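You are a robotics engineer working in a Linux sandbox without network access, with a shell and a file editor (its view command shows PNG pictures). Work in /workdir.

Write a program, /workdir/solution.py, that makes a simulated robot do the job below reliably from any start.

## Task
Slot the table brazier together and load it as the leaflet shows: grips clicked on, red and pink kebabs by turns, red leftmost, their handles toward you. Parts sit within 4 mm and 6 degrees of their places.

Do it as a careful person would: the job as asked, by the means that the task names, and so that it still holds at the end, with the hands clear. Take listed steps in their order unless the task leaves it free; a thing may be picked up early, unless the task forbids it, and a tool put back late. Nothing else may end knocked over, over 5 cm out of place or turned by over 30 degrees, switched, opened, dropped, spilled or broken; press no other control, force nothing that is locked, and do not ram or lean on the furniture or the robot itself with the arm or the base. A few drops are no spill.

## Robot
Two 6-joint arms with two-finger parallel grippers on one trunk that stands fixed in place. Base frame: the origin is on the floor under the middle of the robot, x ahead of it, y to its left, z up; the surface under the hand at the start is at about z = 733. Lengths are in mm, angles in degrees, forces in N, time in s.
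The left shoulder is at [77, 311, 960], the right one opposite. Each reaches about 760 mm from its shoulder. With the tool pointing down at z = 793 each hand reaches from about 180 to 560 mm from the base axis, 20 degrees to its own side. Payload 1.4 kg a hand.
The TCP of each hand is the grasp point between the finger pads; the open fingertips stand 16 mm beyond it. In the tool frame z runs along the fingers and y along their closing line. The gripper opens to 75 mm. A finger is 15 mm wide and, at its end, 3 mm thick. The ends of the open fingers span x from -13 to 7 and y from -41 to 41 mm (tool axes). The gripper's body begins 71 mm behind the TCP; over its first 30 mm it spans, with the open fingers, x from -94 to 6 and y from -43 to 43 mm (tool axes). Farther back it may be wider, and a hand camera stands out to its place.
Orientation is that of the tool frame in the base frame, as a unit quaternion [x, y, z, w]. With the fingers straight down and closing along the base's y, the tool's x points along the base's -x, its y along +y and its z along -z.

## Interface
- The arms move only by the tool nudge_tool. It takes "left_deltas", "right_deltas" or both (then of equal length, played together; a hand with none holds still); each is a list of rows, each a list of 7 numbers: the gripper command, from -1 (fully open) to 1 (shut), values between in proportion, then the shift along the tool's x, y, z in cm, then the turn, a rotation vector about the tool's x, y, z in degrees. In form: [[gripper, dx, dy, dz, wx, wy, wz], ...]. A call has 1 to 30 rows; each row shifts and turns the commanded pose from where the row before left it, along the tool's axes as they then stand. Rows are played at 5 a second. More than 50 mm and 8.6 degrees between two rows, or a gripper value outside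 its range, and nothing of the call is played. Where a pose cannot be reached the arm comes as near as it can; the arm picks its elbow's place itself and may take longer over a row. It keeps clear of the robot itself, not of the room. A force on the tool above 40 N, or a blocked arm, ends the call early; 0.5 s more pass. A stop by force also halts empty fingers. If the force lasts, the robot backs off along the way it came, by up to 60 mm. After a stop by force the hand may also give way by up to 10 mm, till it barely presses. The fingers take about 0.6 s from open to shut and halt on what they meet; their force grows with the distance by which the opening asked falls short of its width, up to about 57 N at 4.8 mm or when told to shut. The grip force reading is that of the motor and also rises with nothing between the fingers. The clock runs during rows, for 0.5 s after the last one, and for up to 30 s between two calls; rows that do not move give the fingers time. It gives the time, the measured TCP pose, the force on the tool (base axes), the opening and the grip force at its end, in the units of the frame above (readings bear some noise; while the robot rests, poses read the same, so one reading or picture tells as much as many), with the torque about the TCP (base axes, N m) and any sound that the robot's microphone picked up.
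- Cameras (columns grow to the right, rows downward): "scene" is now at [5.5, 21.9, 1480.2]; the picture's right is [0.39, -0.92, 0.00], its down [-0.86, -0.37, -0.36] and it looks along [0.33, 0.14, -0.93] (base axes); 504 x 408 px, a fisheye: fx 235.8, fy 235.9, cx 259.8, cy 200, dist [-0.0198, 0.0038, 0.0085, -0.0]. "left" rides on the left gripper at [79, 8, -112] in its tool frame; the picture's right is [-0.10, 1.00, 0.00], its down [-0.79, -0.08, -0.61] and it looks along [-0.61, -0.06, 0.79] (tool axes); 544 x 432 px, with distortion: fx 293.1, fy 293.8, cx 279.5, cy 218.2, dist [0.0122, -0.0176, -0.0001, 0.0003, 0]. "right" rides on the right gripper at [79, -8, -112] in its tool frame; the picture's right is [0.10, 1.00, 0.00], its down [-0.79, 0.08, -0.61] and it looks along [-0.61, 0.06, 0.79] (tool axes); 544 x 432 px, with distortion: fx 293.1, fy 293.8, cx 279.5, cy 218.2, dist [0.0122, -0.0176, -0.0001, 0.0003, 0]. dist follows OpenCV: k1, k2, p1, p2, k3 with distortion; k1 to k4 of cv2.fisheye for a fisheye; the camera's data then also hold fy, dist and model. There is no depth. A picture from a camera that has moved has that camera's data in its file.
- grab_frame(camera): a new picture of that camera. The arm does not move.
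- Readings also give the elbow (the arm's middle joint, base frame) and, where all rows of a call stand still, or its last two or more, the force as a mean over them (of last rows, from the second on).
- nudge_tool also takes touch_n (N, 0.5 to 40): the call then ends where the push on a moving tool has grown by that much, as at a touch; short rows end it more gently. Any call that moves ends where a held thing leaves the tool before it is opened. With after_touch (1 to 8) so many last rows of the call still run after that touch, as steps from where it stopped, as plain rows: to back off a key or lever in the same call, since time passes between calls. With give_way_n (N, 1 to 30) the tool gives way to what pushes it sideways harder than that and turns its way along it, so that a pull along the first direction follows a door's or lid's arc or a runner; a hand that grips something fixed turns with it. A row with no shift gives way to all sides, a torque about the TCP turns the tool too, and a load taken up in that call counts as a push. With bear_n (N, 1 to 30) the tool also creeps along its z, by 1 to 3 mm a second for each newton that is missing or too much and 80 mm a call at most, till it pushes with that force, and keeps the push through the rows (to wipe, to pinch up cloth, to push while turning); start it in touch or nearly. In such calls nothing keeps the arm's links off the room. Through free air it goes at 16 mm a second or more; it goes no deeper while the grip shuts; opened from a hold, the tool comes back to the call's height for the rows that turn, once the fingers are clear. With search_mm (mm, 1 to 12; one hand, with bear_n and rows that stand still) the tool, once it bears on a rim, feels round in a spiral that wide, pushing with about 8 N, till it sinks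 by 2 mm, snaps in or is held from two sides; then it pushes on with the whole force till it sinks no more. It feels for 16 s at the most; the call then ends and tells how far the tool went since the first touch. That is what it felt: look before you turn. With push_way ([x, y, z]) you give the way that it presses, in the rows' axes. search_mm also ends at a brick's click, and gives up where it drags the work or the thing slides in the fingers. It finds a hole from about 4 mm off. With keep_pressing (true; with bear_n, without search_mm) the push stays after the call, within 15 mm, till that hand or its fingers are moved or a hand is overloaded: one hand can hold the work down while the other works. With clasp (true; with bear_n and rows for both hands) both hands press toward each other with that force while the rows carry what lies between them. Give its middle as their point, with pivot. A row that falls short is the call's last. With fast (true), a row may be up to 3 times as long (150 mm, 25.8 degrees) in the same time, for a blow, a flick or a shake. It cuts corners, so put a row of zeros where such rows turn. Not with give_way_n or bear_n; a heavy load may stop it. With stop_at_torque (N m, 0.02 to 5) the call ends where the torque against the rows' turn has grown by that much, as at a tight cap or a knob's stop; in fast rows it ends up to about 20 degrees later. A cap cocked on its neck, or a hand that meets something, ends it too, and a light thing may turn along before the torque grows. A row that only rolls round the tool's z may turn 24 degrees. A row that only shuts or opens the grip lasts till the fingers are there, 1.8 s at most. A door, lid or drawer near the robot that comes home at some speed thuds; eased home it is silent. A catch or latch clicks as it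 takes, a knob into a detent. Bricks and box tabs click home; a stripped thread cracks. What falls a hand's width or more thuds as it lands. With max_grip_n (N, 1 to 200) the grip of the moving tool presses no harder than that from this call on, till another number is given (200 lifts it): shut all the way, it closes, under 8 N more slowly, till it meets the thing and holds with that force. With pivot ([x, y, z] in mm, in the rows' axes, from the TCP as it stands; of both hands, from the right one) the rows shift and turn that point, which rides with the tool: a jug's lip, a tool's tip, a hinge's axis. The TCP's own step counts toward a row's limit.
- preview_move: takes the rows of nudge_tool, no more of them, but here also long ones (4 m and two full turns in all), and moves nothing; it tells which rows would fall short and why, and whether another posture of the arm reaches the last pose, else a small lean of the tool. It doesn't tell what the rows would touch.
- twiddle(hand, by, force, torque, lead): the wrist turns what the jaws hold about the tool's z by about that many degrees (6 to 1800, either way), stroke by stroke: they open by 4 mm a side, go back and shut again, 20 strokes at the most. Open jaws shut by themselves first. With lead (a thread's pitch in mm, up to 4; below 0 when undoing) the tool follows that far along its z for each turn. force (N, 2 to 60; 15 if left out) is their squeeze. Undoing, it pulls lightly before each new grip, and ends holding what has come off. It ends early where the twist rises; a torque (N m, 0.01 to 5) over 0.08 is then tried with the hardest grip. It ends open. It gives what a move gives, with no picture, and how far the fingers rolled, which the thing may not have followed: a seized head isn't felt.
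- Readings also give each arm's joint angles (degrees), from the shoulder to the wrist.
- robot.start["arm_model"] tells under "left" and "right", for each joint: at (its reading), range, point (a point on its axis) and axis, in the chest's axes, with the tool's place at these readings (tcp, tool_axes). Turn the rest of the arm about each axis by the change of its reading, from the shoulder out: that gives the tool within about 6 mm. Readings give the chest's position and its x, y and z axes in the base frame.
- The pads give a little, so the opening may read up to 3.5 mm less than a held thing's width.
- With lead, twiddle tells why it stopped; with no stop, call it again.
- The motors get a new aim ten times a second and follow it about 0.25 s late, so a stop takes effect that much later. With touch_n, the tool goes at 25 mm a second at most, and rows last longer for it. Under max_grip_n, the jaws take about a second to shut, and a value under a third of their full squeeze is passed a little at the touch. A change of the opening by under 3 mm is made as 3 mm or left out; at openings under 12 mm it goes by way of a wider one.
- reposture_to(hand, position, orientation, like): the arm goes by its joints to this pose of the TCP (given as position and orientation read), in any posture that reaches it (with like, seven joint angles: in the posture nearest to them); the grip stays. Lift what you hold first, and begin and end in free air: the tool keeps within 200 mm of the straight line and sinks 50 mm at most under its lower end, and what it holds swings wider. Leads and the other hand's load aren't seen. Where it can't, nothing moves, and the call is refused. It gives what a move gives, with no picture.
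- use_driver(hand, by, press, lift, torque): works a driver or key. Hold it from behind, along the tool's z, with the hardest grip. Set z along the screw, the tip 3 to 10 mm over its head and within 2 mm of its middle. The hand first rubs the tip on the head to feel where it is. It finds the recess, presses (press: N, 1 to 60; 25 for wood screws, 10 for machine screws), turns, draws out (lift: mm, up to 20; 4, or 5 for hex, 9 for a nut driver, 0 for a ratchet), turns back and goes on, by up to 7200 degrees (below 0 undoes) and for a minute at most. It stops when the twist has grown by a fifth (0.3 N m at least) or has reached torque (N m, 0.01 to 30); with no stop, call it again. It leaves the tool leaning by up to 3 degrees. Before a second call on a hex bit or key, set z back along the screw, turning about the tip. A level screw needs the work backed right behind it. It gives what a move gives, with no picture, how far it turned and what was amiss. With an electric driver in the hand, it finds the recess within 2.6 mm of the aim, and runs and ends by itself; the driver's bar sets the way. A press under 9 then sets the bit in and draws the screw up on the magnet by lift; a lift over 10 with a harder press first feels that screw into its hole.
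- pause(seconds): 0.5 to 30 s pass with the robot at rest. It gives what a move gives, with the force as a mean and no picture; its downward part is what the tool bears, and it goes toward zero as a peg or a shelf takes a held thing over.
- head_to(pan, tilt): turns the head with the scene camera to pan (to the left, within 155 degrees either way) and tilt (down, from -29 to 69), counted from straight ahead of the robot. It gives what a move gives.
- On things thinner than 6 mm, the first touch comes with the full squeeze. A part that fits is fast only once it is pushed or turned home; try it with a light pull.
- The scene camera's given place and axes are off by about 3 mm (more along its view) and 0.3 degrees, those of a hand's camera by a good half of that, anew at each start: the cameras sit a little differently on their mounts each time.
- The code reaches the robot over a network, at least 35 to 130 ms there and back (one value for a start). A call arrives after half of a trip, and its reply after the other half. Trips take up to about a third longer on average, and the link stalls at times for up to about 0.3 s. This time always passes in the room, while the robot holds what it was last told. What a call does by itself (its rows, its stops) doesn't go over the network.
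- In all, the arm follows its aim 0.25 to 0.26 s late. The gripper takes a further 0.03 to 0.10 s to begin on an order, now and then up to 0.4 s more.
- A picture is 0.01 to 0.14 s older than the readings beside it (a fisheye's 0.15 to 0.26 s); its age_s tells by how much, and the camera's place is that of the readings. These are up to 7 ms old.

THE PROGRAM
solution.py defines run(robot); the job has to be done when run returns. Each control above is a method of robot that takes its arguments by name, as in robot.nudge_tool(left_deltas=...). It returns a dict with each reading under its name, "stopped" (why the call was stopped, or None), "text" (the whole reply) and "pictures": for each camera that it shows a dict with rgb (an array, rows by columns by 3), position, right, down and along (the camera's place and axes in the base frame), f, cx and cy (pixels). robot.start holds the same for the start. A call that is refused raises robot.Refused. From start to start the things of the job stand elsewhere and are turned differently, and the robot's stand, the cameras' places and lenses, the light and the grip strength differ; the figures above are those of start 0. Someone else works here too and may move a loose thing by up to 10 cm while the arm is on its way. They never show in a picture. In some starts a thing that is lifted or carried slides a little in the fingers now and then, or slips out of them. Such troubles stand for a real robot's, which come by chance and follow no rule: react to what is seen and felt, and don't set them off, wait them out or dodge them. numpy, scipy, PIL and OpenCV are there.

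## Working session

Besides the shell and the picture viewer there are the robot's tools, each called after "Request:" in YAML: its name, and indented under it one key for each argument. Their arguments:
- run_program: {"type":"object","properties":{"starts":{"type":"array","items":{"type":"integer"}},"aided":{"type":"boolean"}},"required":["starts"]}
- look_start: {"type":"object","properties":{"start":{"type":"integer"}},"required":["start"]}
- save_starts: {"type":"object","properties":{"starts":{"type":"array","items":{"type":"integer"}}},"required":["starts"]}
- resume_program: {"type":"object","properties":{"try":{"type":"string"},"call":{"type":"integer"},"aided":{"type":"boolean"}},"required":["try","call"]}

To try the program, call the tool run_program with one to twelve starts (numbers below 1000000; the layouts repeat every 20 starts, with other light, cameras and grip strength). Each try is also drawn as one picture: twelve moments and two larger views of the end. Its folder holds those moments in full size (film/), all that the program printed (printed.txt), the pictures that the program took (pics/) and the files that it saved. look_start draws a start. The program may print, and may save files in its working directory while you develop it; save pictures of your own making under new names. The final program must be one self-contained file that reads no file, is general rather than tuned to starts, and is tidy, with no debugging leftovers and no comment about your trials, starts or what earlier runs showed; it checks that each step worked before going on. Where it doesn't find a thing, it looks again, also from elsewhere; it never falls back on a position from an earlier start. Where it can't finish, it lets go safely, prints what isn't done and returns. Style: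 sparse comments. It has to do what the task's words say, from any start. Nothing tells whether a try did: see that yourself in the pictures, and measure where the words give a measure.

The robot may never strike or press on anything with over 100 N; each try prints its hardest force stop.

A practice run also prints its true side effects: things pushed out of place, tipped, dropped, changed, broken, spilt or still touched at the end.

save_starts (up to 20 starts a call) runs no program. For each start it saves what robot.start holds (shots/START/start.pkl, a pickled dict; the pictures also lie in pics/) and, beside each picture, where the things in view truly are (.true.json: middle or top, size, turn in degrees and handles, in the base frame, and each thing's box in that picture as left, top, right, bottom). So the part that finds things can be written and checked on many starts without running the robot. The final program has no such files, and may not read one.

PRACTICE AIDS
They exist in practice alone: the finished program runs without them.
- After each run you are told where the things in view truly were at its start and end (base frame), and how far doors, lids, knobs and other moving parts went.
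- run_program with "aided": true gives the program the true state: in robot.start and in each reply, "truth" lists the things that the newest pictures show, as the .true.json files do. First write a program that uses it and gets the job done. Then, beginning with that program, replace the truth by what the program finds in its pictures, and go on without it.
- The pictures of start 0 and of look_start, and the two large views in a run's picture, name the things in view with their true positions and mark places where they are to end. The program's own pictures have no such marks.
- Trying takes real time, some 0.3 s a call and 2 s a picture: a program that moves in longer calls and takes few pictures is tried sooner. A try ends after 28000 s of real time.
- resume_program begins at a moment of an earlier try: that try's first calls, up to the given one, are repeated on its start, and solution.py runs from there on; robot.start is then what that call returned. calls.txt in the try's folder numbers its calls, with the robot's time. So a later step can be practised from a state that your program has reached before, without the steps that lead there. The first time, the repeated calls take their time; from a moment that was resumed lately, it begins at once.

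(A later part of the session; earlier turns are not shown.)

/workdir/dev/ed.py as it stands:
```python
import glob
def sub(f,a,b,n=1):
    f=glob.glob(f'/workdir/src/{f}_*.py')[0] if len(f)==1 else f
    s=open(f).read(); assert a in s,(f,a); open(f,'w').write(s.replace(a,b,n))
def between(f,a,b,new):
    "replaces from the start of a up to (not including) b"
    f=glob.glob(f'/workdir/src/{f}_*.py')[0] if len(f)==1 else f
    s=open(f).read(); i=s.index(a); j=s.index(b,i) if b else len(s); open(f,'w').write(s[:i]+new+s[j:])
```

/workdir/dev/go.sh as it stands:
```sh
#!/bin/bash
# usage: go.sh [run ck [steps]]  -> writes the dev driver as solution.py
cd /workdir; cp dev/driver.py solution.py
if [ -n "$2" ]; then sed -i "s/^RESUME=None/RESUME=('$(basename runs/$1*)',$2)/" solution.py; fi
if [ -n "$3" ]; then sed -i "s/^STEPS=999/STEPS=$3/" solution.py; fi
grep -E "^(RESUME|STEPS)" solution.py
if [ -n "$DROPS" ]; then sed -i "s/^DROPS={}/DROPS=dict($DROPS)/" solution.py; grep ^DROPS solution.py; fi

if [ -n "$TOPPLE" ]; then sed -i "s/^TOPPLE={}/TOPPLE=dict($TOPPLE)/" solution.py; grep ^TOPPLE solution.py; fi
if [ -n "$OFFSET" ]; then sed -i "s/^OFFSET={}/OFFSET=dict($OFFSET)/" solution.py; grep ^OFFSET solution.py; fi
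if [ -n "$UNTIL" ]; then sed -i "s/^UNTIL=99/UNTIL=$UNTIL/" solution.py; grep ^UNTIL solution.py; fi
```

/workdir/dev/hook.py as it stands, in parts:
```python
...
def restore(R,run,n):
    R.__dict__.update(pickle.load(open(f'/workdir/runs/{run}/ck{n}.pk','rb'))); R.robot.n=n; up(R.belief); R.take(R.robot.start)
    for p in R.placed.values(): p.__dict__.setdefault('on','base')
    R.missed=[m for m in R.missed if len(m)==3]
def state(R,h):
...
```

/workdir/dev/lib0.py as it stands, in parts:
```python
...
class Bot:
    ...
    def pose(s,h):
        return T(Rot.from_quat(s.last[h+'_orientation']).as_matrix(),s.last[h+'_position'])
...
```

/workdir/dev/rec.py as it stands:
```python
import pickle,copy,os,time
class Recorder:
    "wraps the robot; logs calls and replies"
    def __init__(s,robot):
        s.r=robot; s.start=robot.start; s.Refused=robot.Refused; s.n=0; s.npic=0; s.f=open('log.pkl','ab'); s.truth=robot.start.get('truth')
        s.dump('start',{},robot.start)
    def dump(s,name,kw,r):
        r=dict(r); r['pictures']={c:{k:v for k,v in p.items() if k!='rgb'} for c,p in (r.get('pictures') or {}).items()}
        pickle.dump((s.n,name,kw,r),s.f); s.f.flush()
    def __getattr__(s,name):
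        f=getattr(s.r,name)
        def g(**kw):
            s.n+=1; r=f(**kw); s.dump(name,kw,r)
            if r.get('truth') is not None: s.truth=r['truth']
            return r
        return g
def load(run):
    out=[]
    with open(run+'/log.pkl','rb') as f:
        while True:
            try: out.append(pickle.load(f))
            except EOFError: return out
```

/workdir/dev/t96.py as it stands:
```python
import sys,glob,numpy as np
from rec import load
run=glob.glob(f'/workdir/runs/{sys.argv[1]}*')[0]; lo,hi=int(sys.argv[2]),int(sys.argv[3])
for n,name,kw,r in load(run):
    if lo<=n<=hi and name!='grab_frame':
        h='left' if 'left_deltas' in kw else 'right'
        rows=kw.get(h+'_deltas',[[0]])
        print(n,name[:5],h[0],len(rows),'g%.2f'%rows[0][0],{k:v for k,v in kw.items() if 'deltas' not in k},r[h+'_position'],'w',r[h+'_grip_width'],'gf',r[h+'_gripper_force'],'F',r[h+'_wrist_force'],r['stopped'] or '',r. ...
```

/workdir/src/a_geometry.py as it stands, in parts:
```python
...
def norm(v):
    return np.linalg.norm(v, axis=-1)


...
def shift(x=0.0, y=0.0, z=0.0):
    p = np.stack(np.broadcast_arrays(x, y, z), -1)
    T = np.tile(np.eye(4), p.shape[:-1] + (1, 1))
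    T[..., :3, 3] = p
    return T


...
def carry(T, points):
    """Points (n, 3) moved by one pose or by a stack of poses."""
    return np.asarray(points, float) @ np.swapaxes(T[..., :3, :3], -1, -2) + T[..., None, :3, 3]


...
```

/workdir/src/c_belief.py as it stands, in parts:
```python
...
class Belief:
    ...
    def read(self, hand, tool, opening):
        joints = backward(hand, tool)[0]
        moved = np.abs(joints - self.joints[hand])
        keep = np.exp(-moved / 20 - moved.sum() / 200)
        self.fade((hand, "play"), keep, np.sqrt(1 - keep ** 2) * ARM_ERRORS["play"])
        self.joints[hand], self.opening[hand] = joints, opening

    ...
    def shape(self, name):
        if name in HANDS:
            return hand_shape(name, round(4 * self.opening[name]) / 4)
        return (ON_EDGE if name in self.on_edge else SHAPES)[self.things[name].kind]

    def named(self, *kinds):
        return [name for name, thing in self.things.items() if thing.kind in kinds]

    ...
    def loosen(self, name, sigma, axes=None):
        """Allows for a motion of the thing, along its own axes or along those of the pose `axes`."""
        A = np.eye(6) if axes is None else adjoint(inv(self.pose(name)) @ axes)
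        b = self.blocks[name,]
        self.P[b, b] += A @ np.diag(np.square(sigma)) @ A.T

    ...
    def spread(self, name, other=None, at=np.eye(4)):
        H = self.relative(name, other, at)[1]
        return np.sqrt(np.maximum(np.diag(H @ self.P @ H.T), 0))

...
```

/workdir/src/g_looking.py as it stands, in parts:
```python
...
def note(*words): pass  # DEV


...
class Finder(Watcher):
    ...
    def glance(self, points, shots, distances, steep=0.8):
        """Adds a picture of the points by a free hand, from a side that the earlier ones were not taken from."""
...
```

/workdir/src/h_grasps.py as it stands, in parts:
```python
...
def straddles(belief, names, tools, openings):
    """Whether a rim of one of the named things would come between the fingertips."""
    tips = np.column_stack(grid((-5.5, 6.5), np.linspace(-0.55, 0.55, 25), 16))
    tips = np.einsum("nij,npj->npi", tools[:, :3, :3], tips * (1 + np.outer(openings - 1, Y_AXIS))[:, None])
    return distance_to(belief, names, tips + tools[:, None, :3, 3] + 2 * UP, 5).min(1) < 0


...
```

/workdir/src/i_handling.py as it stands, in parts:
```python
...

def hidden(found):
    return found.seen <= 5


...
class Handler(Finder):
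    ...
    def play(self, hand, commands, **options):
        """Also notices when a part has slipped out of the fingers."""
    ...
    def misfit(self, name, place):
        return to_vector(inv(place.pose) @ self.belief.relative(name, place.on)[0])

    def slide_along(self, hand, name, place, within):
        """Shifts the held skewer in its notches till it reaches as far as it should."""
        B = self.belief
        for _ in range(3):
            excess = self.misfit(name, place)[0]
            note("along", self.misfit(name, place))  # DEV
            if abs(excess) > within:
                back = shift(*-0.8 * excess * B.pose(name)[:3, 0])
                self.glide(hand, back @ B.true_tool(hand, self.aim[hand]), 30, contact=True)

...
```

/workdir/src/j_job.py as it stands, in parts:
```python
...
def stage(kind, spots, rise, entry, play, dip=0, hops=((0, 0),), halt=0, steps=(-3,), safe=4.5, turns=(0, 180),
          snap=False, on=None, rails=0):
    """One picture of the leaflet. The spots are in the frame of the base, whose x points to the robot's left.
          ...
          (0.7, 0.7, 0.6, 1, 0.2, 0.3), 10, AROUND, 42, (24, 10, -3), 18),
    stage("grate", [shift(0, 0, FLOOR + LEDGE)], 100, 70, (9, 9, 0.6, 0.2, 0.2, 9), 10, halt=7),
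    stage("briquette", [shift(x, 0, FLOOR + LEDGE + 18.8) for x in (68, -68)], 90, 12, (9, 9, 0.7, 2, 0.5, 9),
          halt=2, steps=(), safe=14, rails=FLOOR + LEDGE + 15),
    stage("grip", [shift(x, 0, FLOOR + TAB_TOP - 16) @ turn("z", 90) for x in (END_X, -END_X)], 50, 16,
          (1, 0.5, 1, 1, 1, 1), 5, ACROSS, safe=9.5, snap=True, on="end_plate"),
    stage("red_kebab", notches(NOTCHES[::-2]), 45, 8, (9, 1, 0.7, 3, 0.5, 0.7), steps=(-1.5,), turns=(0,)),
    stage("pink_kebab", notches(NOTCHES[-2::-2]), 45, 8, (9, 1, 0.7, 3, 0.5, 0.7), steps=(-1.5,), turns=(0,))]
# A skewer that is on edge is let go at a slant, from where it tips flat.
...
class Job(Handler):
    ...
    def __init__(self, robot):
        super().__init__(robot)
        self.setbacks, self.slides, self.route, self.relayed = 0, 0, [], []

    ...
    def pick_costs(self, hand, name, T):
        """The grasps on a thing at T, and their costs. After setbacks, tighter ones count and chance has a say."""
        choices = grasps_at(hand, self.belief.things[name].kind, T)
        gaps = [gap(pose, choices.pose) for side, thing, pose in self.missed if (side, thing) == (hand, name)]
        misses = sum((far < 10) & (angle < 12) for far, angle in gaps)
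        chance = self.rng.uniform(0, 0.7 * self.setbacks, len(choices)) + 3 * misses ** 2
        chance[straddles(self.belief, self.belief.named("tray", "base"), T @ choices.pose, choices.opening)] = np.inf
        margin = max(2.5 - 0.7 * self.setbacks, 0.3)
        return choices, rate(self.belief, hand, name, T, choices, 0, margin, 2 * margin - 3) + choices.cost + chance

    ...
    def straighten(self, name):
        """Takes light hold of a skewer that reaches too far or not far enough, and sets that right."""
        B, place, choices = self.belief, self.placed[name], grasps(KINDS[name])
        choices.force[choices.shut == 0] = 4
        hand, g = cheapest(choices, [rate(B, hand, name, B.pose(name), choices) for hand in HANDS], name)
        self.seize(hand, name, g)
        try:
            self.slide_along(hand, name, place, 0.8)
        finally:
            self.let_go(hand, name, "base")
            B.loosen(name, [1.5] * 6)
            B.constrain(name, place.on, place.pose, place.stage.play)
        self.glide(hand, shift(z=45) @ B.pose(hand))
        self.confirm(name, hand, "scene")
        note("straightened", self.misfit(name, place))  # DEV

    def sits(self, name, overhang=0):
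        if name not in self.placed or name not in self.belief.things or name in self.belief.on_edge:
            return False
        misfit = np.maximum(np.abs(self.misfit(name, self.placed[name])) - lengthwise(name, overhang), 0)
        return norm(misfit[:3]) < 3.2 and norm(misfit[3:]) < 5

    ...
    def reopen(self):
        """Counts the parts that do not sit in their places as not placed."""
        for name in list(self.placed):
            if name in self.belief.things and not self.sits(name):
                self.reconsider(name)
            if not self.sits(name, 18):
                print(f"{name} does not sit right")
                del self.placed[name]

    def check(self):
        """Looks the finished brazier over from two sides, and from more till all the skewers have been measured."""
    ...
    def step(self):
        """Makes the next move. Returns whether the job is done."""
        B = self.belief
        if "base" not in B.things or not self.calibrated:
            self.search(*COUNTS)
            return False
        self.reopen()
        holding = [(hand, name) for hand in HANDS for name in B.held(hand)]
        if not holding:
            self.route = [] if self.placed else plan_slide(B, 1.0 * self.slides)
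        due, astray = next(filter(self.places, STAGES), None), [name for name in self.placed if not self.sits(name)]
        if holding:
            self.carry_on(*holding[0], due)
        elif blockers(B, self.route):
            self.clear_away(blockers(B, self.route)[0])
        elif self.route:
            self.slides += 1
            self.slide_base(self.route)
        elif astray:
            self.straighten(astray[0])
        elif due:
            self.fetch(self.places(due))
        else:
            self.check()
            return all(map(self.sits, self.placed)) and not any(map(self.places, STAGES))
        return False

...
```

```bash
cd /workdir/dev; cat measure.py; cat > t104.py <<'EOF'
# true place of grate / briquettes in the base frame over time
import sys,glob,numpy as np,os,re
from rec import load
key=sys.argv[2]
for run in sorted(glob.glob('/workdir/runs/%s*'%sys.argv[1])):
    L=load(run); base=None; out={}; 
    for n,name,kw,r in L:
        tr=r.get('truth')
        if not tr or name!='grab_frame': continue
        for t in tr:
            if t['name']=='brazier base': base=t
        if not any(t['name']=='brazier base' for t in tr): continue
        for t in tr:
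            if key in t['name'] and 785<t['centre'][2]<797:
                a=np.radians(base['yaw']%180); d=np.array(t['centre'][:2])-base['centre'][:2]
                p=np.array([d@(np.cos(a),np.sin(a)),d@(-np.sin(a),np.cos(a))])
                if abs(p[1])<15 and abs(p[0])<90:
                    k=int(np.round(p[0]/68)); p[0]-=68*k
                    o=out.setdefault(k,[])
                    if not o or np.abs(o[-1][1]-p).max()>0.8: o.append((n,p))
    txt=open(run+'/dev.log').read()
    bel=re.findall(r'put %s.*?placed \[(.*?)\]'%('grate' if key=='grate' else 'briq'),txt,re.S)
    print(os.path.basename(run)[-3:],' || '.join(' '.join(f"{n}:({p[0]:+.1f},{p[1]:+.1f})" for n,p in o) for k,o in sorted(out.items(),reverse=True)),' bel',[b.split()[:2] for b in bel])
EOF
python3 t104.py 084 grate; python3 t104.py 078 grate; python3 t104.py 084 briq
```

```text
import sys, numpy as np
# rows: base, end, side, end, side, grate, briq, briq, red, pink, red, pink, red, pink, grip, grip
KINDS="base end side end side grate briq briq red pink red pink red pink grip grip".split()
def check(label, text):
    v=np.array(text.replace(';',' ').split(),float).reshape(16,4)
    b=v[0]; yaw=((b[3]+90)%180)  # turn of the long axis away from +y
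    yaw=yaw-180 if yaw>90 else yaw
    # refine the turn from the two end plates
    e=v[1,:2]-v[3,:2]; e=e*np.sign(e[1]); L=e/np.linalg.norm(e); F=np.array([L[1],-L[0]])
    places=dict(end=[(0,122,803.3),(0,-122,803.3)],side=[(65,0,808.3),(-65,0,808.3)],grate=[(0,0,791)],briq=[(0,68,795),(0,-68,795)],
      red=[(-35,y,839) for y in (95,19,-57)],pink=[(-35,y,839) for y in (57,-19,-95)],grip=[(0,122,863),(0,-122,863)])
    worst=(0,'');wa=0; used=set()
    for k,r in zip(KINDS[1:],v[1:]):
        p=np.array([(r[:2]-b[:2])@F,(r[:2]-b[:2])@L,r[2]])
        d=[np.linalg.norm(p-q) for q in places[k]]; i=int(np.argmin(d)); assert (k,i) not in used; used.add((k,i))
        worst=max(worst,(d[i],k))
        ref={'end':90,'grip':90}.get(k,0)
        a=abs((r[3]-b[3]-ref+90)%180-90); wa=max(wa,a)
        if k in('red','pink'): assert abs(r[3]+90)<30
    print(label,'worst %.1f mm (%s), %.0f deg'%(*worst,wa))
if __name__=='__main__':
  for line in sys.stdin:
    if line.strip():
        a,t=line.split(':'); check(a,t)
420 216:(+1.2,+0.8) 610:(+2.2,+0.6)  bel [['-0.5', '-0.2']]
421 311:(+2.0,+2.0)  bel [['-1.5', '-0.9']]
422 193:(-0.0,+1.0)  bel [['-0.8', '0.']]
423 220:(+1.0,-0.2)  bel [['0.', '0.3']]
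424 220:(+1.0,-0.1)  bel [['0.2', '0.']]
425 238:(+0.9,+5.0) 244:(-1.1,+3.0)  bel [['0.7', '-1.9']]
426 211:(+0.0,+0.0)  bel [['0.4', '-0.4']]
427 240:(+1.0,-0.2) 382:(+2.0,-0.3)  bel [['-0.3', '0.2']]
428 224:(-0.2,-1.0)  bel [['-1.4', '-0.']]
429 299:(+0.5,-2.2) 401:(+0.7,-1.2) 419:(+0.5,-2.2) 447:(+0.3,-3.1) 478:(+0.1,-4.1)  bel [['0.8', '0.2']]
430 186:(+1.0,-0.1) 285:(+2.0,-0.1)  bel [['-0.1', '0.8']]
431 226:(+0.0,+0.0)  bel [['-0.2', '-1.4']]
401 301:(+0.0,-1.0)  bel [['0.', '0.8']]
402 193:(+1.0,+1.0)  bel [['-0.3', '-0.']]
405 260:(-1.0,+0.2)  bel [['1.', '0.5']]
410 198:(+1.1,+0.9)  bel [['0.1', '-0.2']]
412 303:(+1.0,-0.2)  bel [['0.5', '-0.2']]
413 219:(+1.0,+0.0)  bel [['-1.', '-0.3']]
414 198:(+0.7,-2.1)  bel [['0.8', '0.5']]
415 328:(+2.0,-0.3)  bel [['0.', '-0.1']]
416 250:(-0.2,-1.0)  bel [['0.5', '0.9']]
417   bel []
418 283:(+1.0,-0.1)  bel [['1.5', '0.3'], ['0.2', '-0.2']]
419 237:(-1.0,-1.0)  bel [['-0.3', '-0.3']]
420 237:(-0.5,-0.0) || 260:(+0.7,+1.0)  bel [['0.7', '-0.2'], ['-0.', '-0.5']]
421 340:(+0.0,+0.0) || 361:(-2.0,+1.0) 367:(-1.0,-0.0)  bel [['0.7', '-0.2'], ['-0.4', '1.4'], ['1.1', '0.5']]
422 218:(-0.0,+1.2) || 241:(-1.0,+0.8)  bel [['-0.2', '-0.5'], ['-0.2', '-0.3']]
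423 245:(-0.9,-0.8) || 267:(-0.2,+0.0)  bel [['-1.7', '-0.1'], ['0.5', '-0.1']]
424 245:(+0.4,-0.1) 403:(+1.4,-0.3) || 272:(+0.6,+0.0)  bel [['-1.3', '0.4'], ['-0.7', '-0.4']]
425 269:(-0.0,+1.2) || 292:(+1.0,-0.2)  bel [['-0.7', '1.'], ['0.2', '-0.6']]
426 239:(+1.1,-0.8) || 266:(-0.1,+0.8) 393:(-0.2,-0.2)  bel [['-1.7', '0.1'], ['-1.5', '-0.3']]
427 267:(+0.6,-1.7) || 305:(+0.1,-0.4)  bel [['1.2', '1.6'], ['0.6', '0.2']]
428 248:(+1.4,+0.8) || 273:(-2.2,+0.4)  bel [['-0.3', '1.2'], ['0.5', '0.2']]
429 324:(-0.2,-4.4) 401:(-0.0,-3.4) 419:(+0.7,-4.6) 432:(+0.5,-5.6) 447:(+0.3,-6.5) 501:(-0.1,+0.7) 617:(+0.1,+1.7) || 348:(+2.5,+0.8) 401:(+2.7,+1.7) 419:(+2.5,+0.8) 447:(+2.3,-0.2) 478:(+2.0,-1.2)  bel [['-0.1', '0.1'], ['1.2', '1.6'], ['2.4', '1.'], ['-0.2', '0.2']]
430 212:(+1.2,+1.4) || 235:(-0.1,+0.6)  bel [['0.5', '1.'], ['-0.3', '0.']]
431 251:(-1.1,+0.5) || 276:(+1.1,-0.5)  bel [['0.4', '0.'], ['1.2', '0.6'], ['-0.4', '0.4']]
```

```bash
cd /workdir/dev; for s in 425 421; do f=../runs/084_start$s/dev.log; n=$(grep -n "put grate" $f | tail -1 | cut -d: -f1); sed -n "$((n-8)),$((n+17))p" $f | cut -c1-170; done; python3 t96.py 084_start425 232 245;  python3 t96.py 084_start421 299 311; python3 t96.py 084_start429 287 299
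```

```text
CHECKPOINT 215 S2 clock 421 B:8/0 G:6/0 S1:6/0 S2:8/1 r1:7/0 r2:7/0 r3:7/0 p1:7/0 p2:8/0 p3:6/0 Q1:6/1 Q2:7/0 g1:7/0/0 g2:7/0/180 E1:7/0/0 E2:8/0/0 t=778 M405
    choose ('left', 'grate') flat [   0.    -2.6   23.2 -109.2  109.2   31.3] 2.1
  [219] L G*:238/85/4.3
    at grasp [0.3 0.6 0.4]
    closed 5.8 [ 0.6 -0.  -0.  -0.3 -0.1 -0. ]
  [226] L G*:230/86/1.5
    in hand 5.8 [ 0.4  0.1 -0.8 -0.3 -0.2 -0.2] 
CHECKPOINT 226 S2 clock 440 B:8/0 G:7/0 S1:6/0 S2:8/1 r1:7/0 r2:7/0 r3:7/1 p1:7/0 p2:8/0 p3:6/0 Q1:6/1 Q2:7/0 g1:7/0/0 g2:7/0/180 E1:7/0/0 E2:8/0/0 t=790 M405
    put grate left ('grate', 0) [inf 1.2]
    doubt {'left'} 0.71 0.73 False 0.25 [ 0.3  0.1  0.  -0.1 -0.  -0.1]
    doubt {'left'} 0.71 0.73 False 1.0 [ 0.4  0.2 -0.1 -0.2 -0.2  0.1]
  [228] L S2:41/84/2.3 E2:13/56/1.5 E1:13/46/0.2 G*:230/77/1.6 B*:0/0/0.0
    blind [-0.2 -1.3 78.  -0.   0.3  0.2]
  [231] L S1:51/81/3.8 E2:16/76/1.4 E1:13/79/0.9 G*:229/81/1.2 B*:0/0/0.0
  [232] R S1:35/75/4.1 E1:16/49/1.0 T:7/46/0.8 G*:102/81/0.7 B*:4/57/0.3
    mouth [ 1.2  1.8 82.1  0.5 -0.3 -0.5] [0.3 0.5 0.3 0.2 0.1 0.1]
    dip (0, 0) [-0.7 -0.5 58.9 -0.   0.   0.1] [-0.3  0.6 -0.9]
    doubt {'left'} 0.69 0.7 False 0.25 [-0.2 -0.   0.1  0.  -0.1 -0.1]
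    doubt {'left'} 0.69 0.72 False 1.0 [-0.1 -0.2  0.4 -0.2 -0.3  0.1]
  [238] L S1:101/74/3.7 S2:24/45/1.3 G*:0/0/0.0
    halt 7 [-0.4 -2.7  5.1 -0.3  0.1 -0.1]
    halt [-0.1 -0.3  6.  -0.   0.  -0.2]
    down [ 0.1 -0.1 -0.   0.1 -0.2  0.1] [-0.1 -0.   2.9]
    doubt {'right'} 0.65 0.8 True 0.25 [0.2 0.  0.1 0.1 0.1 0.1]
  [244] R S1:35/78/1.9 S2:27/75/0.7 E1:10/96/0.3 G*:64/81/1.9
    placed [ 0.7 -1.9 -0.4  0.   0.   0.1]
CHECKPOINT 279 S2 clock 510 B:5/0 G:5/0 S1:7/0 S2:5/0 r1:6/0 r2:6/0 r3:10/2 p1:6/0 p2:7/0 p3:7/0 Q1:5/0 Q2:5/0 g1:5/0/0 g2:6/0/0 E1:5/0/1 E2:5/1/0 t=744 M323
    choose ('left', 'grate') flat [   0.    -2.6   23.2 -109.2  109.2   31.3] 2.5
  [283] L E1:23/85/0.6 B:12/92/0.6 G*:235/89/3.8
    at grasp [-0.9  0.1 -1.5]
    closed 5.8 [-1.1  0.1 -1.1 -0.3 -0.2 -0.1]
  [291] L E1:20/93/1.4 S2:20/84/1.4 G*:229/89/0.6
    in hand 5.8 [-1.4  0.1 -1.4 -0.1 -0.3 -0. ] 
CHECKPOINT 291 S2 clock 529 B:5/0 G:5/0 S1:7/0 S2:5/0 r1:6/0 r2:6/0 r3:10/2 p1:6/0 p2:7/0 p3:7/0 Q1:5/0 Q2:5/0 g1:5/0/0 g2:6/0/0 E1:5/0/1 E2:5/0/0 t=757 M323
    put grate left ('grate', 0) [inf 1.8]
  [293] L S1:22/80/1.8 S2:21/79/1.3 E2:10/50/1.3 G*:226/80/1.6 B*:0/0/0.0
    blind [-0.7  0.2 76.   0.2  0.1  0. ]
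  [298] L S1:50/92/1.2 E2:15/36/1.0 G*:229/81/0.8 B*:0/0/0.0
  [299] R E2:21/86/2.0 E1:11/53/1.2 G*:95/83/1.3 B*:7/77/0.2
    mouth [-0.1  0.4 77.6 -0.1  0.4 -0.6] [0.2 0.3 0.9 0.2 0.1 0.1]
    dip (0, 0) [-0.2 -1.3 60.3  0.1 -0.2 -0.2] [-1.3  0.1  0.3]
  [304] L S1:100/76/1.9 S2:23/70/2.3 G*:0/0/0.0
    halt 7 [-1.  -0.4  6.7  0.  -0.1 -0.1]
    halt [-0.4 -0.2  6.8 -0.2 -0.  -0.1]
    down [-0.9 -1.1  0.3 -0.1  0.3 -0.1] [-1.1  0.8  3.4]
  [311] R S2:41/89/2.3 E2:21/81/1.0 E1:10/74/0.3 G*:58/77/1.1
    placed [-1.5 -0.9  0.2  0.  -0.   0.7]
CHECKPOINT 311 G clock 556 B:5/0 G:6/0 S1:6/0 S2:5/0 r1:6/0 r2:6/0 r3:10/2 p1:6/0 p2:7/0 p3:7/0 Q1:5/0 Q2:5/0 g1:5/0/0 g2:6/0/0 E1:5/0/0 E2:5/1/0 t=786 M323
    choose ('right', 'briquette1') edge [  1.7   0.    4.7 177.3   0.  -31.3] 3.4
  [315] R S1:35/76/3.7 B:11/100/1.5 E1:10/57/1.3 Q1*:29/96/1.9
    at grasp [ 0.7 -0.6  0.9]
    closed 35.4 [-0.   1.4  0.4 -0.1  0.  -0.1]
233 nudge l 3 g1.00 {} [476.7, -29.6, 868.9] w 5.8 gf 56.1 F [2.5, -2.3, -3.9]  
234 nudge l 2 g1.00 {} [474.6, -30.1, 868.7] w 5.8 gf 56.2 F [4.6, -5.1, -5.4]  
235 nudge l 2 g1.00 {} [475.5, -30.5, 869.8] w 5.8 gf 55.9 F [-0.1, 0.4, -6.8]  
236 nudge l 6 g1.00 {} [475.0, -29.7, 854.0] w 5.8 gf 55.9 F [-1.3, 1.5, -4.1]  
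237 nudge l 10 g1.00 {} [474.2, -29.6, 801.2] w 5.8 gf 56.0 F [-2.1, 2.7, -2.6]  
239 nudge l 2 g1.00 {} [476.6, -29.9, 802.1] w 5.8 gf 55.8 F [-6.2, 5.2, -3.9]  
240 nudge l 3 g1.00 {} [476.7, -30.1, 796.0] w 5.8 gf 55.9 F [-5.0, 3.1, 0.7]  
241 nudge l 3 g1.00 {} [475.5, -30.5, 796.8] w 5.8 gf 56.1 F [8.3, -7.5, -1.4]  
242 nudge l 1 g0.25 {'max_grip_n': np.float64(200.0)} [476.6, -30.2, 797.1] w 27.8 gf 0.0 F [-0.1, 0.7, -1.3]  
243 nudge l 7 g0.25 {} [476.9, -29.9, 849.7] w 27.8 gf 0.0 F [0.1, 0.3, -2.3]  
245 nudge r 14 g0.41 {} [164.7, -395.5, 1001.9] w 22.0 gf 0.0 F [1.0, -1.8, 1.0]  
300 nudge l 2 g1.00 {} [469.3, -50.6, 860.4] w 5.8 gf 52.5 F [6.9, -6.6, -4.9]  
301 nudge l 2 g1.00 {} [469.5, -50.4, 860.7] w 5.8 gf 52.8 F [6.2, -5.6, -5.4]  
302 nudge l 6 g1.00 {} [468.2, -50.8, 847.4] w 5.8 gf 52.5 F [0.0, -0.7, -3.8]  
303 nudge l 10 g1.00 {} [468.9, -51.2, 794.8] w 5.8 gf 52.6 F [-1.5, 2.3, -2.6]  
305 nudge l 2 g1.00 {} [469.5, -51.9, 795.0] w 5.8 gf 52.8 F [-4.9, 6.6, -4.4]  
306 nudge l 2 g1.00 {} [469.1, -51.8, 794.9] w 5.8 gf 52.9 F [1.4, -2.1, -4.5]  
307 nudge l 3 g1.00 {} [468.1, -51.4, 788.4] w 5.8 gf 52.9 F [2.7, -3.4, 2.3]  
308 nudge l 3 g1.00 {} [467.8, -50.4, 788.1] w 5.8 gf 53.1 F [-1.6, 1.8, -1.1]  
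309 nudge l 1 g0.25 {'max_grip_n': np.float64(200.0)} [468.0, -50.4, 789.2] w 27.9 gf 0.2 F [-5.1, 3.7, 0.6]  
310 nudge l 7 g0.25 {} [466.9, -49.0, 840.5] w 27.9 gf 0.0 F [2.1, -2.6, -1.6]  
287 nudge l 2 g1.00 {} [485.9, 41.1, 882.6] w 5.8 gf 53.5 F [5.1, -3.6, -3.7]  
288 nudge l 2 g1.00 {} [488.1, 39.5, 886.8] w 5.8 gf 53.1 F [-2.2, 1.8, -6.7]  
289 nudge l 2 g1.00 {} [485.9, 41.1, 883.1] w 5.8 gf 52.7 F [9.9, -7.0, -5.0]  
290 nudge l 2 g1.00 {} [485.5, 41.3, 883.2] w 5.8 gf 52.9 F [4.9, -5.0, -4.1]  
291 nudge l 6 g1.00 {} [486.2, 40.6, 870.1] w 5.8 gf 53.0 F [-0.7, -0.7, -3.0]  
292 nudge l 10 g1.00 {} [485.3, 39.3, 815.9] w 5.8 gf 53.2 F [-3.5, 2.2, -3.5]  
294 nudge l 2 g1.00 {} [485.7, 39.6, 815.8] w 5.8 gf 52.9 F [2.4, -3.0, -6.7]  
295 nudge l 3 g1.00 {} [486.1, 38.7, 808.5] w 5.8 gf 53.4 F [0.3, -0.1, -2.0]  
296 nudge l 3 g1.00 {} [485.6, 38.4, 807.7] w 5.8 gf 53.1 F [-4.1, 4.2, -0.8]  
297 nudge l 1 g0.25 {'max_grip_n': np.float64(200.0)} [486.4, 38.1, 808.6] w 27.7 gf 0.1 F [-3.6, 3.2, 1.3]  
298 nudge l 7 g0.25 {} [485.5, 38.5, 858.6] w 27.7 gf 0.0 F [0.8, -0.2, -2.0]  
```

```bash
cd /workdir; sed -n 1,235p src/g_looking.py
```

```text
from f_motion import *  # DEV
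def note(*words): pass  # DEV


# ---------------------------------------------------------------- looking

LANDMARKS = ("base", "grate", "briquette", "end_plate", "side_plate", "grip", "tray", "red_kebab", "pink_kebab")


def centre(belief, name):
    return carry(belief.pose(name), [belief.shape(name).middle])[0]


def viewpoints(belief, hand, targets, distances, rng, count=500):
    """Random tool poses from which the hand's camera sees one of the points past the fingers."""
    targets = np.atleast_2d(targets)
    targets = targets[rng.integers(len(targets), size=count)]
    way = targets - shoulder(hand)
    joints = np.zeros((count, 6))
    joints[:, 0] = np.arctan2(way[:, 1], way[:, 0]) / DEG
    joints[:, 3:] = rng.uniform((25, -45, -105), (105, 45, 105), (count, 3))
    tools = forward(hand, joints)
    rays = unit(np.c_[rng.uniform(-0.38, -0.1, count), rng.uniform(-0.2, 0.2, count), np.ones(count)])
    seen = CAMERA_PLACE[hand] + rays * rng.uniform(*distances, (count, 1))
    tools[:, :3, 3] = targets - np.einsum("nij,nj->ni", tools[:, :3, :3], seen)
    joints, spare = belief.solve(hand, tools)
    return joints[spare > 6]


def doubt_after(belief, view, names, H, root):
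    """Log volume of the uncertainty of H x that a picture of these things would leave."""
    information = np.eye(root.shape[1])
    E = visible_edges(belief, view, names)
    if E is not None:
        J = np.einsum("nk,nkr->nr", E.across, linearise(belief, view, E, root)[1])
        information += (J.T * E.count * np.where(norm(E.contrast) > 0, 0.5, 0.15) / E.sigma ** 2) @ J
    A = H @ root
    return np.linalg.slogdet(A @ np.linalg.solve(information, A.T) + 0.04 * np.eye(len(H)))[1] / 2


class Watcher(Rig):
    """Keeps the belief true to the pictures."""

    def __init__(self, robot):
        super().__init__(robot)
        self.rng, self.calibrated = np.random.default_rng(0), set()

    def slack(self, name):
        """How a thing may have moved unnoticed, and about which pose."""
        seated = self.belief.things[name].parent
        return ([2, 2, 3, 2, 2, 2] if seated else [6, 6, 0.3, 0.3, 0.3, 4]), shift(*centre(self.belief, name))

    def explain(self, view, focus=(), extra=3):
        """Fits the things in focus and a few others. Returns the fits by name, and how well they agree."""
        B, names = self.belief, self.belief.named(*LANDMARKS)
        E = visible_edges(B, view, names)
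        weight = np.zeros(len(names)) if E is None else np.bincount(
            E.owner, E.count * np.where(norm(E.contrast) > 0, 1, 0.3), len(names))
        others = [names[k] for k in np.argsort(-weight) if weight[k] > 6 and names[k] not in focus]
        anchors = [name for name in others if B.things[name].parent not in HANDS]
        if anchors and B.spread(view.key, anchors[0])[3:].max() > 1.0:
            fit(B, view, anchors[:6])
        fits = {name: track(B, view, name) for name in others[:extra]}
        fits.update({name: track(B, view, name, self.slack(name)) for name in focus})
        telling = [(f.quality, f.seen) for name, f in fits.items() if B.things[name].parent != view.camera]
        quality, seen = np.array(telling + [(0.75, 5)]).T
        return fits, quality @ seen / seen.sum()

    def observe(self, camera, focus=(), extra=3):
        """Takes a picture and explains it, if need be by an error of the arms. Returns the fits by name."""
        self.view = self.picture(camera)
        B, view = self.belief, self.view
        if camera in HANDS and not B.held(camera) and B.spread(view.key, camera)[1] > 0.12:
            fit(B, view, [camera])
        before = copy.deepcopy(B)
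        fits, agreement = self.explain(view, focus, extra)
        arms = {camera, *(B.things[name].parent for name in focus)} & self.calibrated
        for size in (0.25, 1.0) * bool(arms):
            if agreement < 0.72:
                best = copy.deepcopy(vars(B))
                vars(B).update(copy.deepcopy(vars(before)))
                for hand in arms:
                    B.doubt_arm(hand, size)
                refits, better = self.explain(view, focus, extra)
                note("doubt", arms, round(agreement, 2), round(better, 2), better > max(agreement + 0.08, 0.7) or better > max(agreement + 0.15, 0.6), size, *[B.value(h, "quirk") for h in arms])  # DEV
                if better > max(agreement + 0.08, 0.7) or better > max(agreement + 0.15, 0.6):
                    fits, agreement = refits, better
                    for found in fits.values():
                        found.moved = True
                else:
                    vars(B).update(best)
        return fits

    def aim_camera(self, hand, targets, names, H, distances=(230, 330), margin=35.0, tries=14):
        """Takes the hand to where a picture of the named things tells most about H x."""
        B = self.belief
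        joints = viewpoints(B, hand, targets, distances, self.rng)[:90]
        if len(joints):
            joints = joints[clearance(B, hand, B.true_tool(hand, joints), reach=margin + 5) >= margin][:tries]
        variance, axes = np.linalg.eigh(B.P)
        root, here, costs = axes * np.sqrt(np.maximum(variance, 0)), B.joints[hand], []
        for candidate in joints:
            B.joints[hand] = candidate
            costs.append(doubt_after(B, self.lens[hand], names, H, root) + 0.25 * effort(hand, here, candidate))
        B.joints[hand] = here
        for k in np.argsort(costs)[:3]:
            if plan_path(B, hand, joints[k], 0.75 * margin) is not None:
                self.travel(hand, joints[k], 0.75 * margin)
                return True
        return False

    def calibrate(self, hand, views=6):
        """Learns how the arm's readings err, from views of the things on its side of the table."""
        B = self.belief
        names = B.named(*LANDMARKS)
        targets = [centre(B, n) for n in names if (centre(B, n)[1] - 30) * SIDE[hand] > -120]
        H = np.vstack([np.eye(len(B.x))[B.blocks[hand, part]] / np.c_[ARM_ERRORS[part]] * 6
                       for part in ("zero", "sag", "stand")])
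        for k in range(views):
            wary = B.spread(hand)[3:].max() > 1.0
            if self.aim_camera(hand, targets, names, H, (330, 400) if wary else (230, 340), 80 if wary else 45):
                self.observe(hand, extra=6)
        self.park(hand)


COUNTS = dict(leaflet=1, tray=1, base=1, grate=1, rack=1, side_plate=2, red_kebab=3, pink_kebab=3, briquette=2, grip=2,
              end_plate=2)
KINDS = {kind + (str(k + 1) if count > 1 else ""): kind for kind, count in COUNTS.items() for k in range(count)}
TALLEST = TABLE + 132


class Finder(Watcher):
    """Finds the things that the belief lacks."""

    def __init__(self, robot):
        super().__init__(robot)
        self.inspected, self.origin, self.fallen = set(), {}, {}

    def missing(self, *kinds):
        return [name for name, kind in KINDS.items() if kind in kinds and name not in self.belief.things]

    def forget(self, name):
        self.belief.things.pop(name, None)
        self.belief.on_edge.discard(name)
        self.inspected.discard(name)

    def give_up_on(self, name):
        """Keeps only a note of where the thing was last."""
        self.fallen[name] = self.belief.pose(name)
        self.forget(name)

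    def overview(self, pan):
        self.take(self.robot.head_to(pan=pan, tilt=58))
        B = self.belief
        self.view = self.picture("scene")
        for name in B.named("base", "tray"):
            track(B, self.view, name, ([45, 45, 0.3, 0.2, 0.2, 10], shift(*centre(B, name))))
        shot, spots = Snapshot(B, self.view), table_spots(150, TABLE)
        if not B.things:
            B.front = np.percentile(spots[shot.lookup(shot.like, spots, channel=WOOD) > 0.6, 0], 1) - 8
        for name in B.named("grate", "briquette", "grip", "red_kebab", "pink_kebab", "end_plate"):
            if B.things[name].parent is None and is_gone(B, shot, name):
                self.forget(name)
        note("fills", *FILLS); FILLS.clear()  # DEV
        return shot

    def glance(self, points, shots, distances, steep=0.8):
        """Adds a picture of the points by a free hand, from a side that the earlier ones were not taken from."""
        B, options, target = self.belief, [], points.mean(0)
        seen = unit(np.array([B.mounts["scene"][:3, 3]] + [shot.pose[:3, 3] for shot in shots]) - target)
        for hand in [hand for hand in HANDS if not B.held(hand) and target[1] * SIDE[hand] > -150]:
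            lens, joints = self.lens[hand], viewpoints(B, hand, target, distances, self.rng, 800)[:200]
            if len(joints):
                tools = B.true_tool(hand, joints)
                cameras = tools @ B.mounts[hand]
                uv = lens.project(carry(inv(cameras), points))
                shown = (lens.inside(uv, 15) > sample(silhouette(B, lens, B.pose(lens.key), [hand], 8), uv)).mean(1)
                ways = unit(cameras[:, :3, 3] - target)
                novelty = np.minimum(np.arccos((ways @ seen.T).max(1)) / DEG, 25)
                costs = 2 * effort(hand, B.joints[hand], joints) - novelty - 80 * shown - target[1] * SIDE[hand] / 10
                costs += 12 * np.maximum(steep - ways[:, 2], 0) / (1 - steep)
                clear = clearance(B, hand, tools, ignore=[OTHER[hand]]) > 30
                options += [(cost, hand, j) for cost, j in zip(costs[clear], joints[clear])]
        for _, hand, joints in sorted(options, key=lambda option: option[0])[:5]:
            if not B.held(OTHER[hand]):
                self.park(OTHER[hand])
            if plan_path(B, hand, joints) is not None:
                self.travel(hand, joints)
                self.observe(hand, extra=4)
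                shots.append(Snapshot(B, self.view))
                return True
        return False

    def spot_all(self, shot):
        for name, kind in KINDS.items():
            if name not in self.belief.things and kind != "end_plate":
                spot(self.belief, shot, name, "racked_sides" if kind == "rack" else kind, self.rng)

    def find_end_plates(self, overview):
        """These may stand, lie or lean, also on one another; it takes several views to tell."""
        B, names, shots = self.belief, self.missing("end_plate"), []
        spots = table_spots(B.front + 20, TABLE + 40)
        dark = overview.lookup(cv2.erode(overview.evidence(B), square(3)), spots, channel=DARK) > 0.5
        if dark.sum() < 15:
            dark = norm(spots - centre(B, "rack") - (130, 0, 0)) < 120
        for views in (4, 3):
            for name in names:
                self.forget(name)
            for _ in range(views):
                self.glance(self.rng.choice(spots[dark], 60), shots, (300, 420))
            agreement = place_end_plates(B, shots or [overview], names, self.rng)
            note("end plates", agreement); TRIALS.clear()  # DEV
            if min(agreement.values()) > 0.42:
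                break
        self.inspected |= {name for name in names if agreement[name] > 0.33}

    def inspect(self, name):
        """Settles from near whether a grip stands or lies, and which side its pocket is on."""
        B, shots = self.belief, []
        for _ in range(3):
            if not self.glance(carry(B.pose(name), B.shape(name).corners), shots, (190, 250)):
                break
            if len(shots) > 1 and settle_grip(B, shots, name):
                note("pocket", name, GRIPS)  # DEV
                return self.inspected.add(name)
            note("unsure", name, GRIPS)  # DEV
        raise Lost(name)

    @contextlib.contextmanager
    def keeping_high(self):
        """Parks the hands, and from then on keeps them above whatever may stand on the table unseen."""
        B = self.belief
        try:
            B.floor = TABLE if B.things else TALLEST
            for hand in HANDS:
```

```bash
cd /workdir/dev; python3 - <<'EOF'
from ed import *
sub('i','''    def slide_along(self, hand, name, place, within):
        """Shifts the held skewer in its notches till it reaches as far as it should."""
        B = self.belief
        for _ in range(3):
            excess = self.misfit(name, place)[0]
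            note("along", self.misfit(name, place))  # DEV
            if abs(excess) > within:
                back = shift(*-0.8 * excess * B.pose(name)[:3, 0])
''','''    def slide_along(self, hand, name, place, within):
        """Shifts the held part on its seat, the ways that this leaves it free, till it lies as it should."""
        B = self.belief
        for _ in range(3):
            excess = self.misfit(name, place)[:3] * np.equal(place.stage.play[:3], FREE)
            if norm(excess) > within:
                note("along", self.misfit(name, place))  # DEV
                back = shift(*-0.8 * B.pose(name)[:3, :3] @ excess)
''')
sub('i','''def hidden(found):''','''FREE = 9


def hidden(found):''')
sub('j','(9, 9, 0.6, 0.2, 0.2, 9), 10','(FREE, FREE, 0.6, 0.2, 0.2, FREE), 10')
sub('j','''for x in (68, -68)], 90, 12, (9, 9, 0.7, 2, 0.5, 9),
          halt=2,''','''for x in (68, -68)], 90, 12,
          (FREE, FREE, 0.7, 2, 0.5, FREE), halt=2,''')
sub('j','''NOTCHES[::-2]), 45, 8, (9, 1''','''NOTCHES[::-2]), 45, 8, (FREE, 1''')
sub('j','''NOTCHES[-2::-2]), 45, 8, (9, 1''','''NOTCHES[-2::-2]), 45, 8, (FREE, 1''')
sub('j','''        chance[straddles(self.belief, self.belief.named("tray", "base"), T @ choices.pose, choices.opening)] = np.inf
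''','''        rimmed = set(self.belief.named("tray", "base", "grate")) - {name}
        chance[straddles(self.belief, rimmed, T @ choices.pose, choices.opening)] = np.inf
''')
sub('j','''        """Takes light hold of a skewer that reaches too far or not far enough, and sets that right."""
''','''        """Takes hold of a part that lies a little to one side on its seat, lightly if a skewer, and shifts it."""
''')
sub('j','choices.force[choices.shut == 0] = 4','choices.force[choices.force < 200] = 4')
sub('j','''    def sits(self, name, overhang=0):''','''    def centre_grate(self):
        """Looks closely at the grate, whose rails will guide the briquettes, and shifts it if it is off."""
        B, shots, self.centred = self.belief, [], True
        B.loosen("grate", [2, 2, 0, 0, 0, 1])
        for _ in range(2):
            self.glance(carry(B.pose("grate"), B.shape("grate").corners), shots, (230, 330))
        note("grate at", self.misfit("grate", self.placed["grate"]), B.spread("grate", "base"))  # DEV
        if norm(self.misfit("grate", self.placed["grate"])[:2] / (2, 1.3)) > 1:
            self.straighten("grate")

    def sits(self, name, overhang=0):''')
sub('j','''self.setbacks, self.slides, self.route, self.relayed = 0, 0, [], []''','''self.setbacks, self.slides, self.route, self.relayed, self.centred = 0, 0, [], [], False''')
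sub('j','''        elif astray:
''','''        elif "grate" in self.placed and not self.centred:
            self.centre_grate()
        elif astray:
''')
sub('j','''                del self.placed[name]
''','''                del self.placed[name]
        self.centred &= "grate" in self.placed
''')
EOF
sed -i 's/^    R.missed=\[m for/    R.__dict__.setdefault("centred",False)\n&/' hook.py; cat mock.py | cut -c1-220; cat m20.sh
```

```text
# kinematic stand-in for the robot: rows are played exactly, pictures are not looked at
from hook import *
import hook,re
def truths():
    D={}
    for l in open('/workdir/truths.txt'):
        if l.startswith('---'): cur=int(l.split()[1]); D[cur]=[]; continue
        m=re.match(r'\s+(.*?) \[(.*?)\] \[(.*?)\] (\S+) (\S+)',l)
        D[cur].append(dict(name=m[1],centre=eval(m[2]),size=eval(m[3]),yaw=float(m[4]),tilt=float(m[5])))
    return D
class Mock:
    Refused=RuntimeError
    def __init__(s,start):
        s.start=pickle.load(open(f'/workdir/shots/{start}/start.pkl','rb')); s.n=0; s.rows=0
        s.T={h:tool_of(s.start,h) for h in HANDS}; s.w={h:75. for h in HANDS}; s.width=lambda h:0
    def reply(s):
        r=dict(stopped=None,text='',clock=s.rows/5)
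        for h in HANDS:
            r.update({h+'_position':s.T[h][:3,3].copy(),h+'_orientation':Rotation.from_matrix(s.T[h][:3,:3]).as_quat(),h+'_grip_width':s.w[h],h+'_wrist_force':[0,0,0],h+'_gripper_force':0})
        return r
    def nudge_tool(s,**kw):
        s.n+=1
        for h in HANDS:
            for r in kw.get(h+'_deltas',[]):
                v=np.array(r[1:])*(10,10,10,1,1,1); assert norm(v[:3])<=50 and norm(v[3:])<=8.6,v
                s.T[h]=s.T[h]@from_vector(v); s.w[h]=max((1-r[0])*37.5,s.width(h)); s.rows+=1
        return s.reply()
    def head_to(s,**kw): s.n+=1; return s.reply()
    def pause(s,**kw): s.n+=1; return s.reply()
(OMP_NUM_THREADS=1 timeout 550 python3 t9.py 0 1 2 3 4 5 6 7 8 9 > /tmp/a.txt 2>&1 &  OMP_NUM_THREADS=1 timeout 550 python3 t9.py 10 11 12 13 14 15 16 17 18 19 > /tmp/b.txt 2>&1; wait); cat /tmp/a.txt /tmp/b.txt | cut -c1-200
```

```bash
cd /workdir; sed -i "s/h+'_gripper_force':0}/h+'_gripper_force':5*(s.width(h)>0)}/" dev/mock.py; (cd dev; OMP_NUM_THREADS=1 timeout 550 python3 t9.py 2 | cut -c1-250); OFFSET="grate=(0,2.5,0)" bash dev/go.sh 084_start425 226
```

```text
2 [463.9  14. ] 9 R_L0 LR1 L0 L1 L_L0  !!AttributeError("'NoneType' object has no attribute 'key'") calls 158 pics 50 14s
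RESUME=('084_start425',226)
STEPS=999
OFFSET=dict(grate=(0,2.5,0))
```

Request:
resume_program:
  try: "084_start425"
  call: 226
  aided: true

```text
start 425: the program ran to its end; ended at 440 s after 1 calls; force stops 0; side effects: mangal grate is still touched; picture: runs/086_start425/film.png
truly, at the start (base frame, mm): brazier base middle [483.0, -2.0, 747.0], turned -91.0 degrees; brazier end plate middle [550.0, 330.0, 801.0], turned -90.0 degrees; notched side plate middle [440.0, 330.0, 776.0], turned -90.0 degrees; brazier end plate middle [671.0, 305.0, 745.0], turned -112.0 degrees; notched side plate middle [495.0, 330.0, 776.0], turned -90.0 degrees; coal grate middle [337.0, 457.0, 749.0], turned 88.0 degrees; charcoal briquette middle [307.0, 209.0, 749.0], turned -43.0 degrees; charcoal briquette middle [294.0, -56.0, 749.0], turned -149.0 degrees; lamb cube kebab middle [477.0, -258.0, 751.0], turned -81.0 degrees; minced kebab middle [492.0, -351.0, 751.0], turned -81.0 degrees; lamb cube kebab middle [484.0, -305.0, 751.0], turned -81.0 degrees; minced kebab middle [514.0, -490.0, 751.0], turned -81.0 degrees; lamb cube kebab middle [507.0, -444.0, 751.0], turned -81.0 degrees; minced kebab middle [499.0, -398.0, 751.0], turned -81.0 degrees; wooden carrying grip middle [276.0, -195.0, 739.0], turned -100.0 degrees; wooden carrying grip middle [298.0, -383.0, 739.0], turned -98.0 degrees
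truly, at the end (base frame, mm): brazier base middle [474.0, -39.0, 747.0], turned -91.0 degrees; brazier end plate middle [475.0, 84.0, 803.0], turned 179.0 degrees; notched side plate middle [409.0, -37.0, 808.0], turned 89.0 degrees; brazier end plate middle [472.0, -161.0, 803.0], turned -1.0 degrees; notched side plate middle [539.0, -40.0, 808.0], turned 89.0 degrees; coal grate middle [335.0, 455.0, 839.0], turned 88.0 degrees; charcoal briquette middle [307.0, 209.0, 749.0], turned -43.0 degrees; charcoal briquette middle [294.0, -56.0, 749.0], turned -149.0 degrees; lamb cube kebab middle [477.0, -258.0, 751.0], turned -81.0 degrees; minced kebab middle [492.0, -351.0, 751.0], turned -81.0 degrees; lamb cube kebab middle [484.0, -305.0, 751.0], turned -81.0 degrees; minced kebab middle [514.0, -490.0, 751.0], turned -81.0 degrees; lamb cube kebab middle [507.0, -444.0, 751.0], turned -81.0 degrees; minced kebab middle [499.0, -398.0, 751.0], turned -81.0 degrees; wooden carrying grip middle [276.0, -195.0, 739.0], turned -100.0 degrees; wooden carrying grip middle [298.0, -383.0, 739.0], turned -98.0 degrees
measure failed AssertionError()
```

```bash
cd /workdir; tail -5 runs/086_start425/dev.log | cut -c1-200; grep -n "def \|class " dev/t9.py; OFFSET="grate=(0,2.5,0)" bash dev/go.sh 084_start425 215
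```

```text
    grasp = np.array([self.grasp[hand]], GRASP).view(np.recarray)
            ~~~~~~~~^^^^^^^^^^^^^^^^^^^^^^^^^^^
TypeError: Cannot cast array data from dtype((numpy.record, [('pose', '<f8', (4, 4)), ('held', '<f8', (4, 4)), ('style', '<U5'), ('cost', '<f8'), ('give', '<f8'), ('run', '<f8'), ('push', '<f8'), ('li

CHECKPOINT 226 end t=306 M104
7:class Fake(Job):
8:    def observe(s,c,focus=(),extra=3): s.pics+=1; return {n:SimpleNamespace(ok=True,moved=False,seen=99,quality=1,step=0) for n in focus}
9:    def close_on(s,hand,name,g):
11:    def lead(s,hand,j): return j*0
12:    def aim_camera(s,*a,**k): return False
14:    def check(s): pass
15:    def press(s,h): return True
16:    def let_go(s,hand,name,parent=None,resting=True):
20:    def put(s,hand,name,place): s._place=place; Job.put(s,hand,name,place)
RESUME=('084_start425',215)
STEPS=999
OFFSET=dict(grate=(0,2.5,0))
```

Request:
resume_program:
  try: "084_start425"
  call: 215
  aided: true

```text
start 425: the program ran to its end; ended at 1045 s after 380 calls; force stops 0; side effects: none; picture: runs/087_start425/film.png
truly, at the start (base frame, mm): brazier base middle [483.0, -2.0, 747.0], turned -91.0 degrees; brazier end plate middle [550.0, 330.0, 801.0], turned -90.0 degrees; notched side plate middle [440.0, 330.0, 776.0], turned -90.0 degrees; brazier end plate middle [671.0, 305.0, 745.0], turned -112.0 degrees; notched side plate middle [495.0, 330.0, 776.0], turned -90.0 degrees; coal grate middle [337.0, 457.0, 749.0], turned 88.0 degrees; charcoal briquette middle [307.0, 209.0, 749.0], turned -43.0 degrees; charcoal briquette middle [294.0, -56.0, 749.0], turned -149.0 degrees; lamb cube kebab middle [477.0, -258.0, 751.0], turned -81.0 degrees; minced kebab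 middle [492.0, -351.0, 751.0], turned -81.0 degrees; lamb cube kebab middle [484.0, -305.0, 751.0], turned -81.0 degrees; minced kebab middle [514.0, -490.0, 751.0], turned -81.0 degrees; lamb cube kebab middle [507.0, -444.0, 751.0], turned -81.0 degrees; minced kebab middle [499.0, -398.0, 751.0], turned -81.0 degrees; wooden carrying grip middle [276.0, -195.0, 739.0], turned -100.0 degrees; wooden carrying grip middle [298.0, -383.0, 739.0], turned -98.0 degrees
truly, at the end (base frame, mm): brazier base middle [474.0, -39.0, 747.0], turned -91.0 degrees; brazier end plate middle [475.0, 83.0, 803.0], turned 179.0 degrees; notched side plate middle [409.0, -37.0, 808.0], turned 89.0 degrees; brazier end plate middle [472.0, -160.0, 803.0], turned -1.0 degrees; notched side plate middle [539.0, -40.0, 808.0], turned 89.0 degrees; coal grate middle [473.0, -40.0, 791.0], turned 88.0 degrees; charcoal briquette middle [474.0, 29.0, 795.0], turned -91.0 degrees; charcoal briquette middle [472.0, -106.0, 795.0], turned -91.0 degrees; lamb cube kebab middle [439.0, -20.0, 839.0], turned -91.0 degrees; minced kebab middle [439.0, 20.0, 839.0], turned -91.0 degrees; lamb cube kebab middle [442.0, 58.0, 839.0], turned -91.0 degrees; minced kebab middle [438.0, -132.0, 839.0], turned -91.0 degrees; lamb cube kebab middle [438.0, -95.0, 839.0], turned -91.0 degrees; minced kebab middle [439.0, -56.0, 839.0], turned -91.0 degrees; wooden carrying grip middle [472.0, -160.0, 863.0], turned -1.0 degrees; wooden carrying grip middle [475.0, 83.0, 863.0], turned 179.0 degrees
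the brazier is assembled and loaded
MEASURED worst 2.4 mm (red), 1 deg
tilt 0
```

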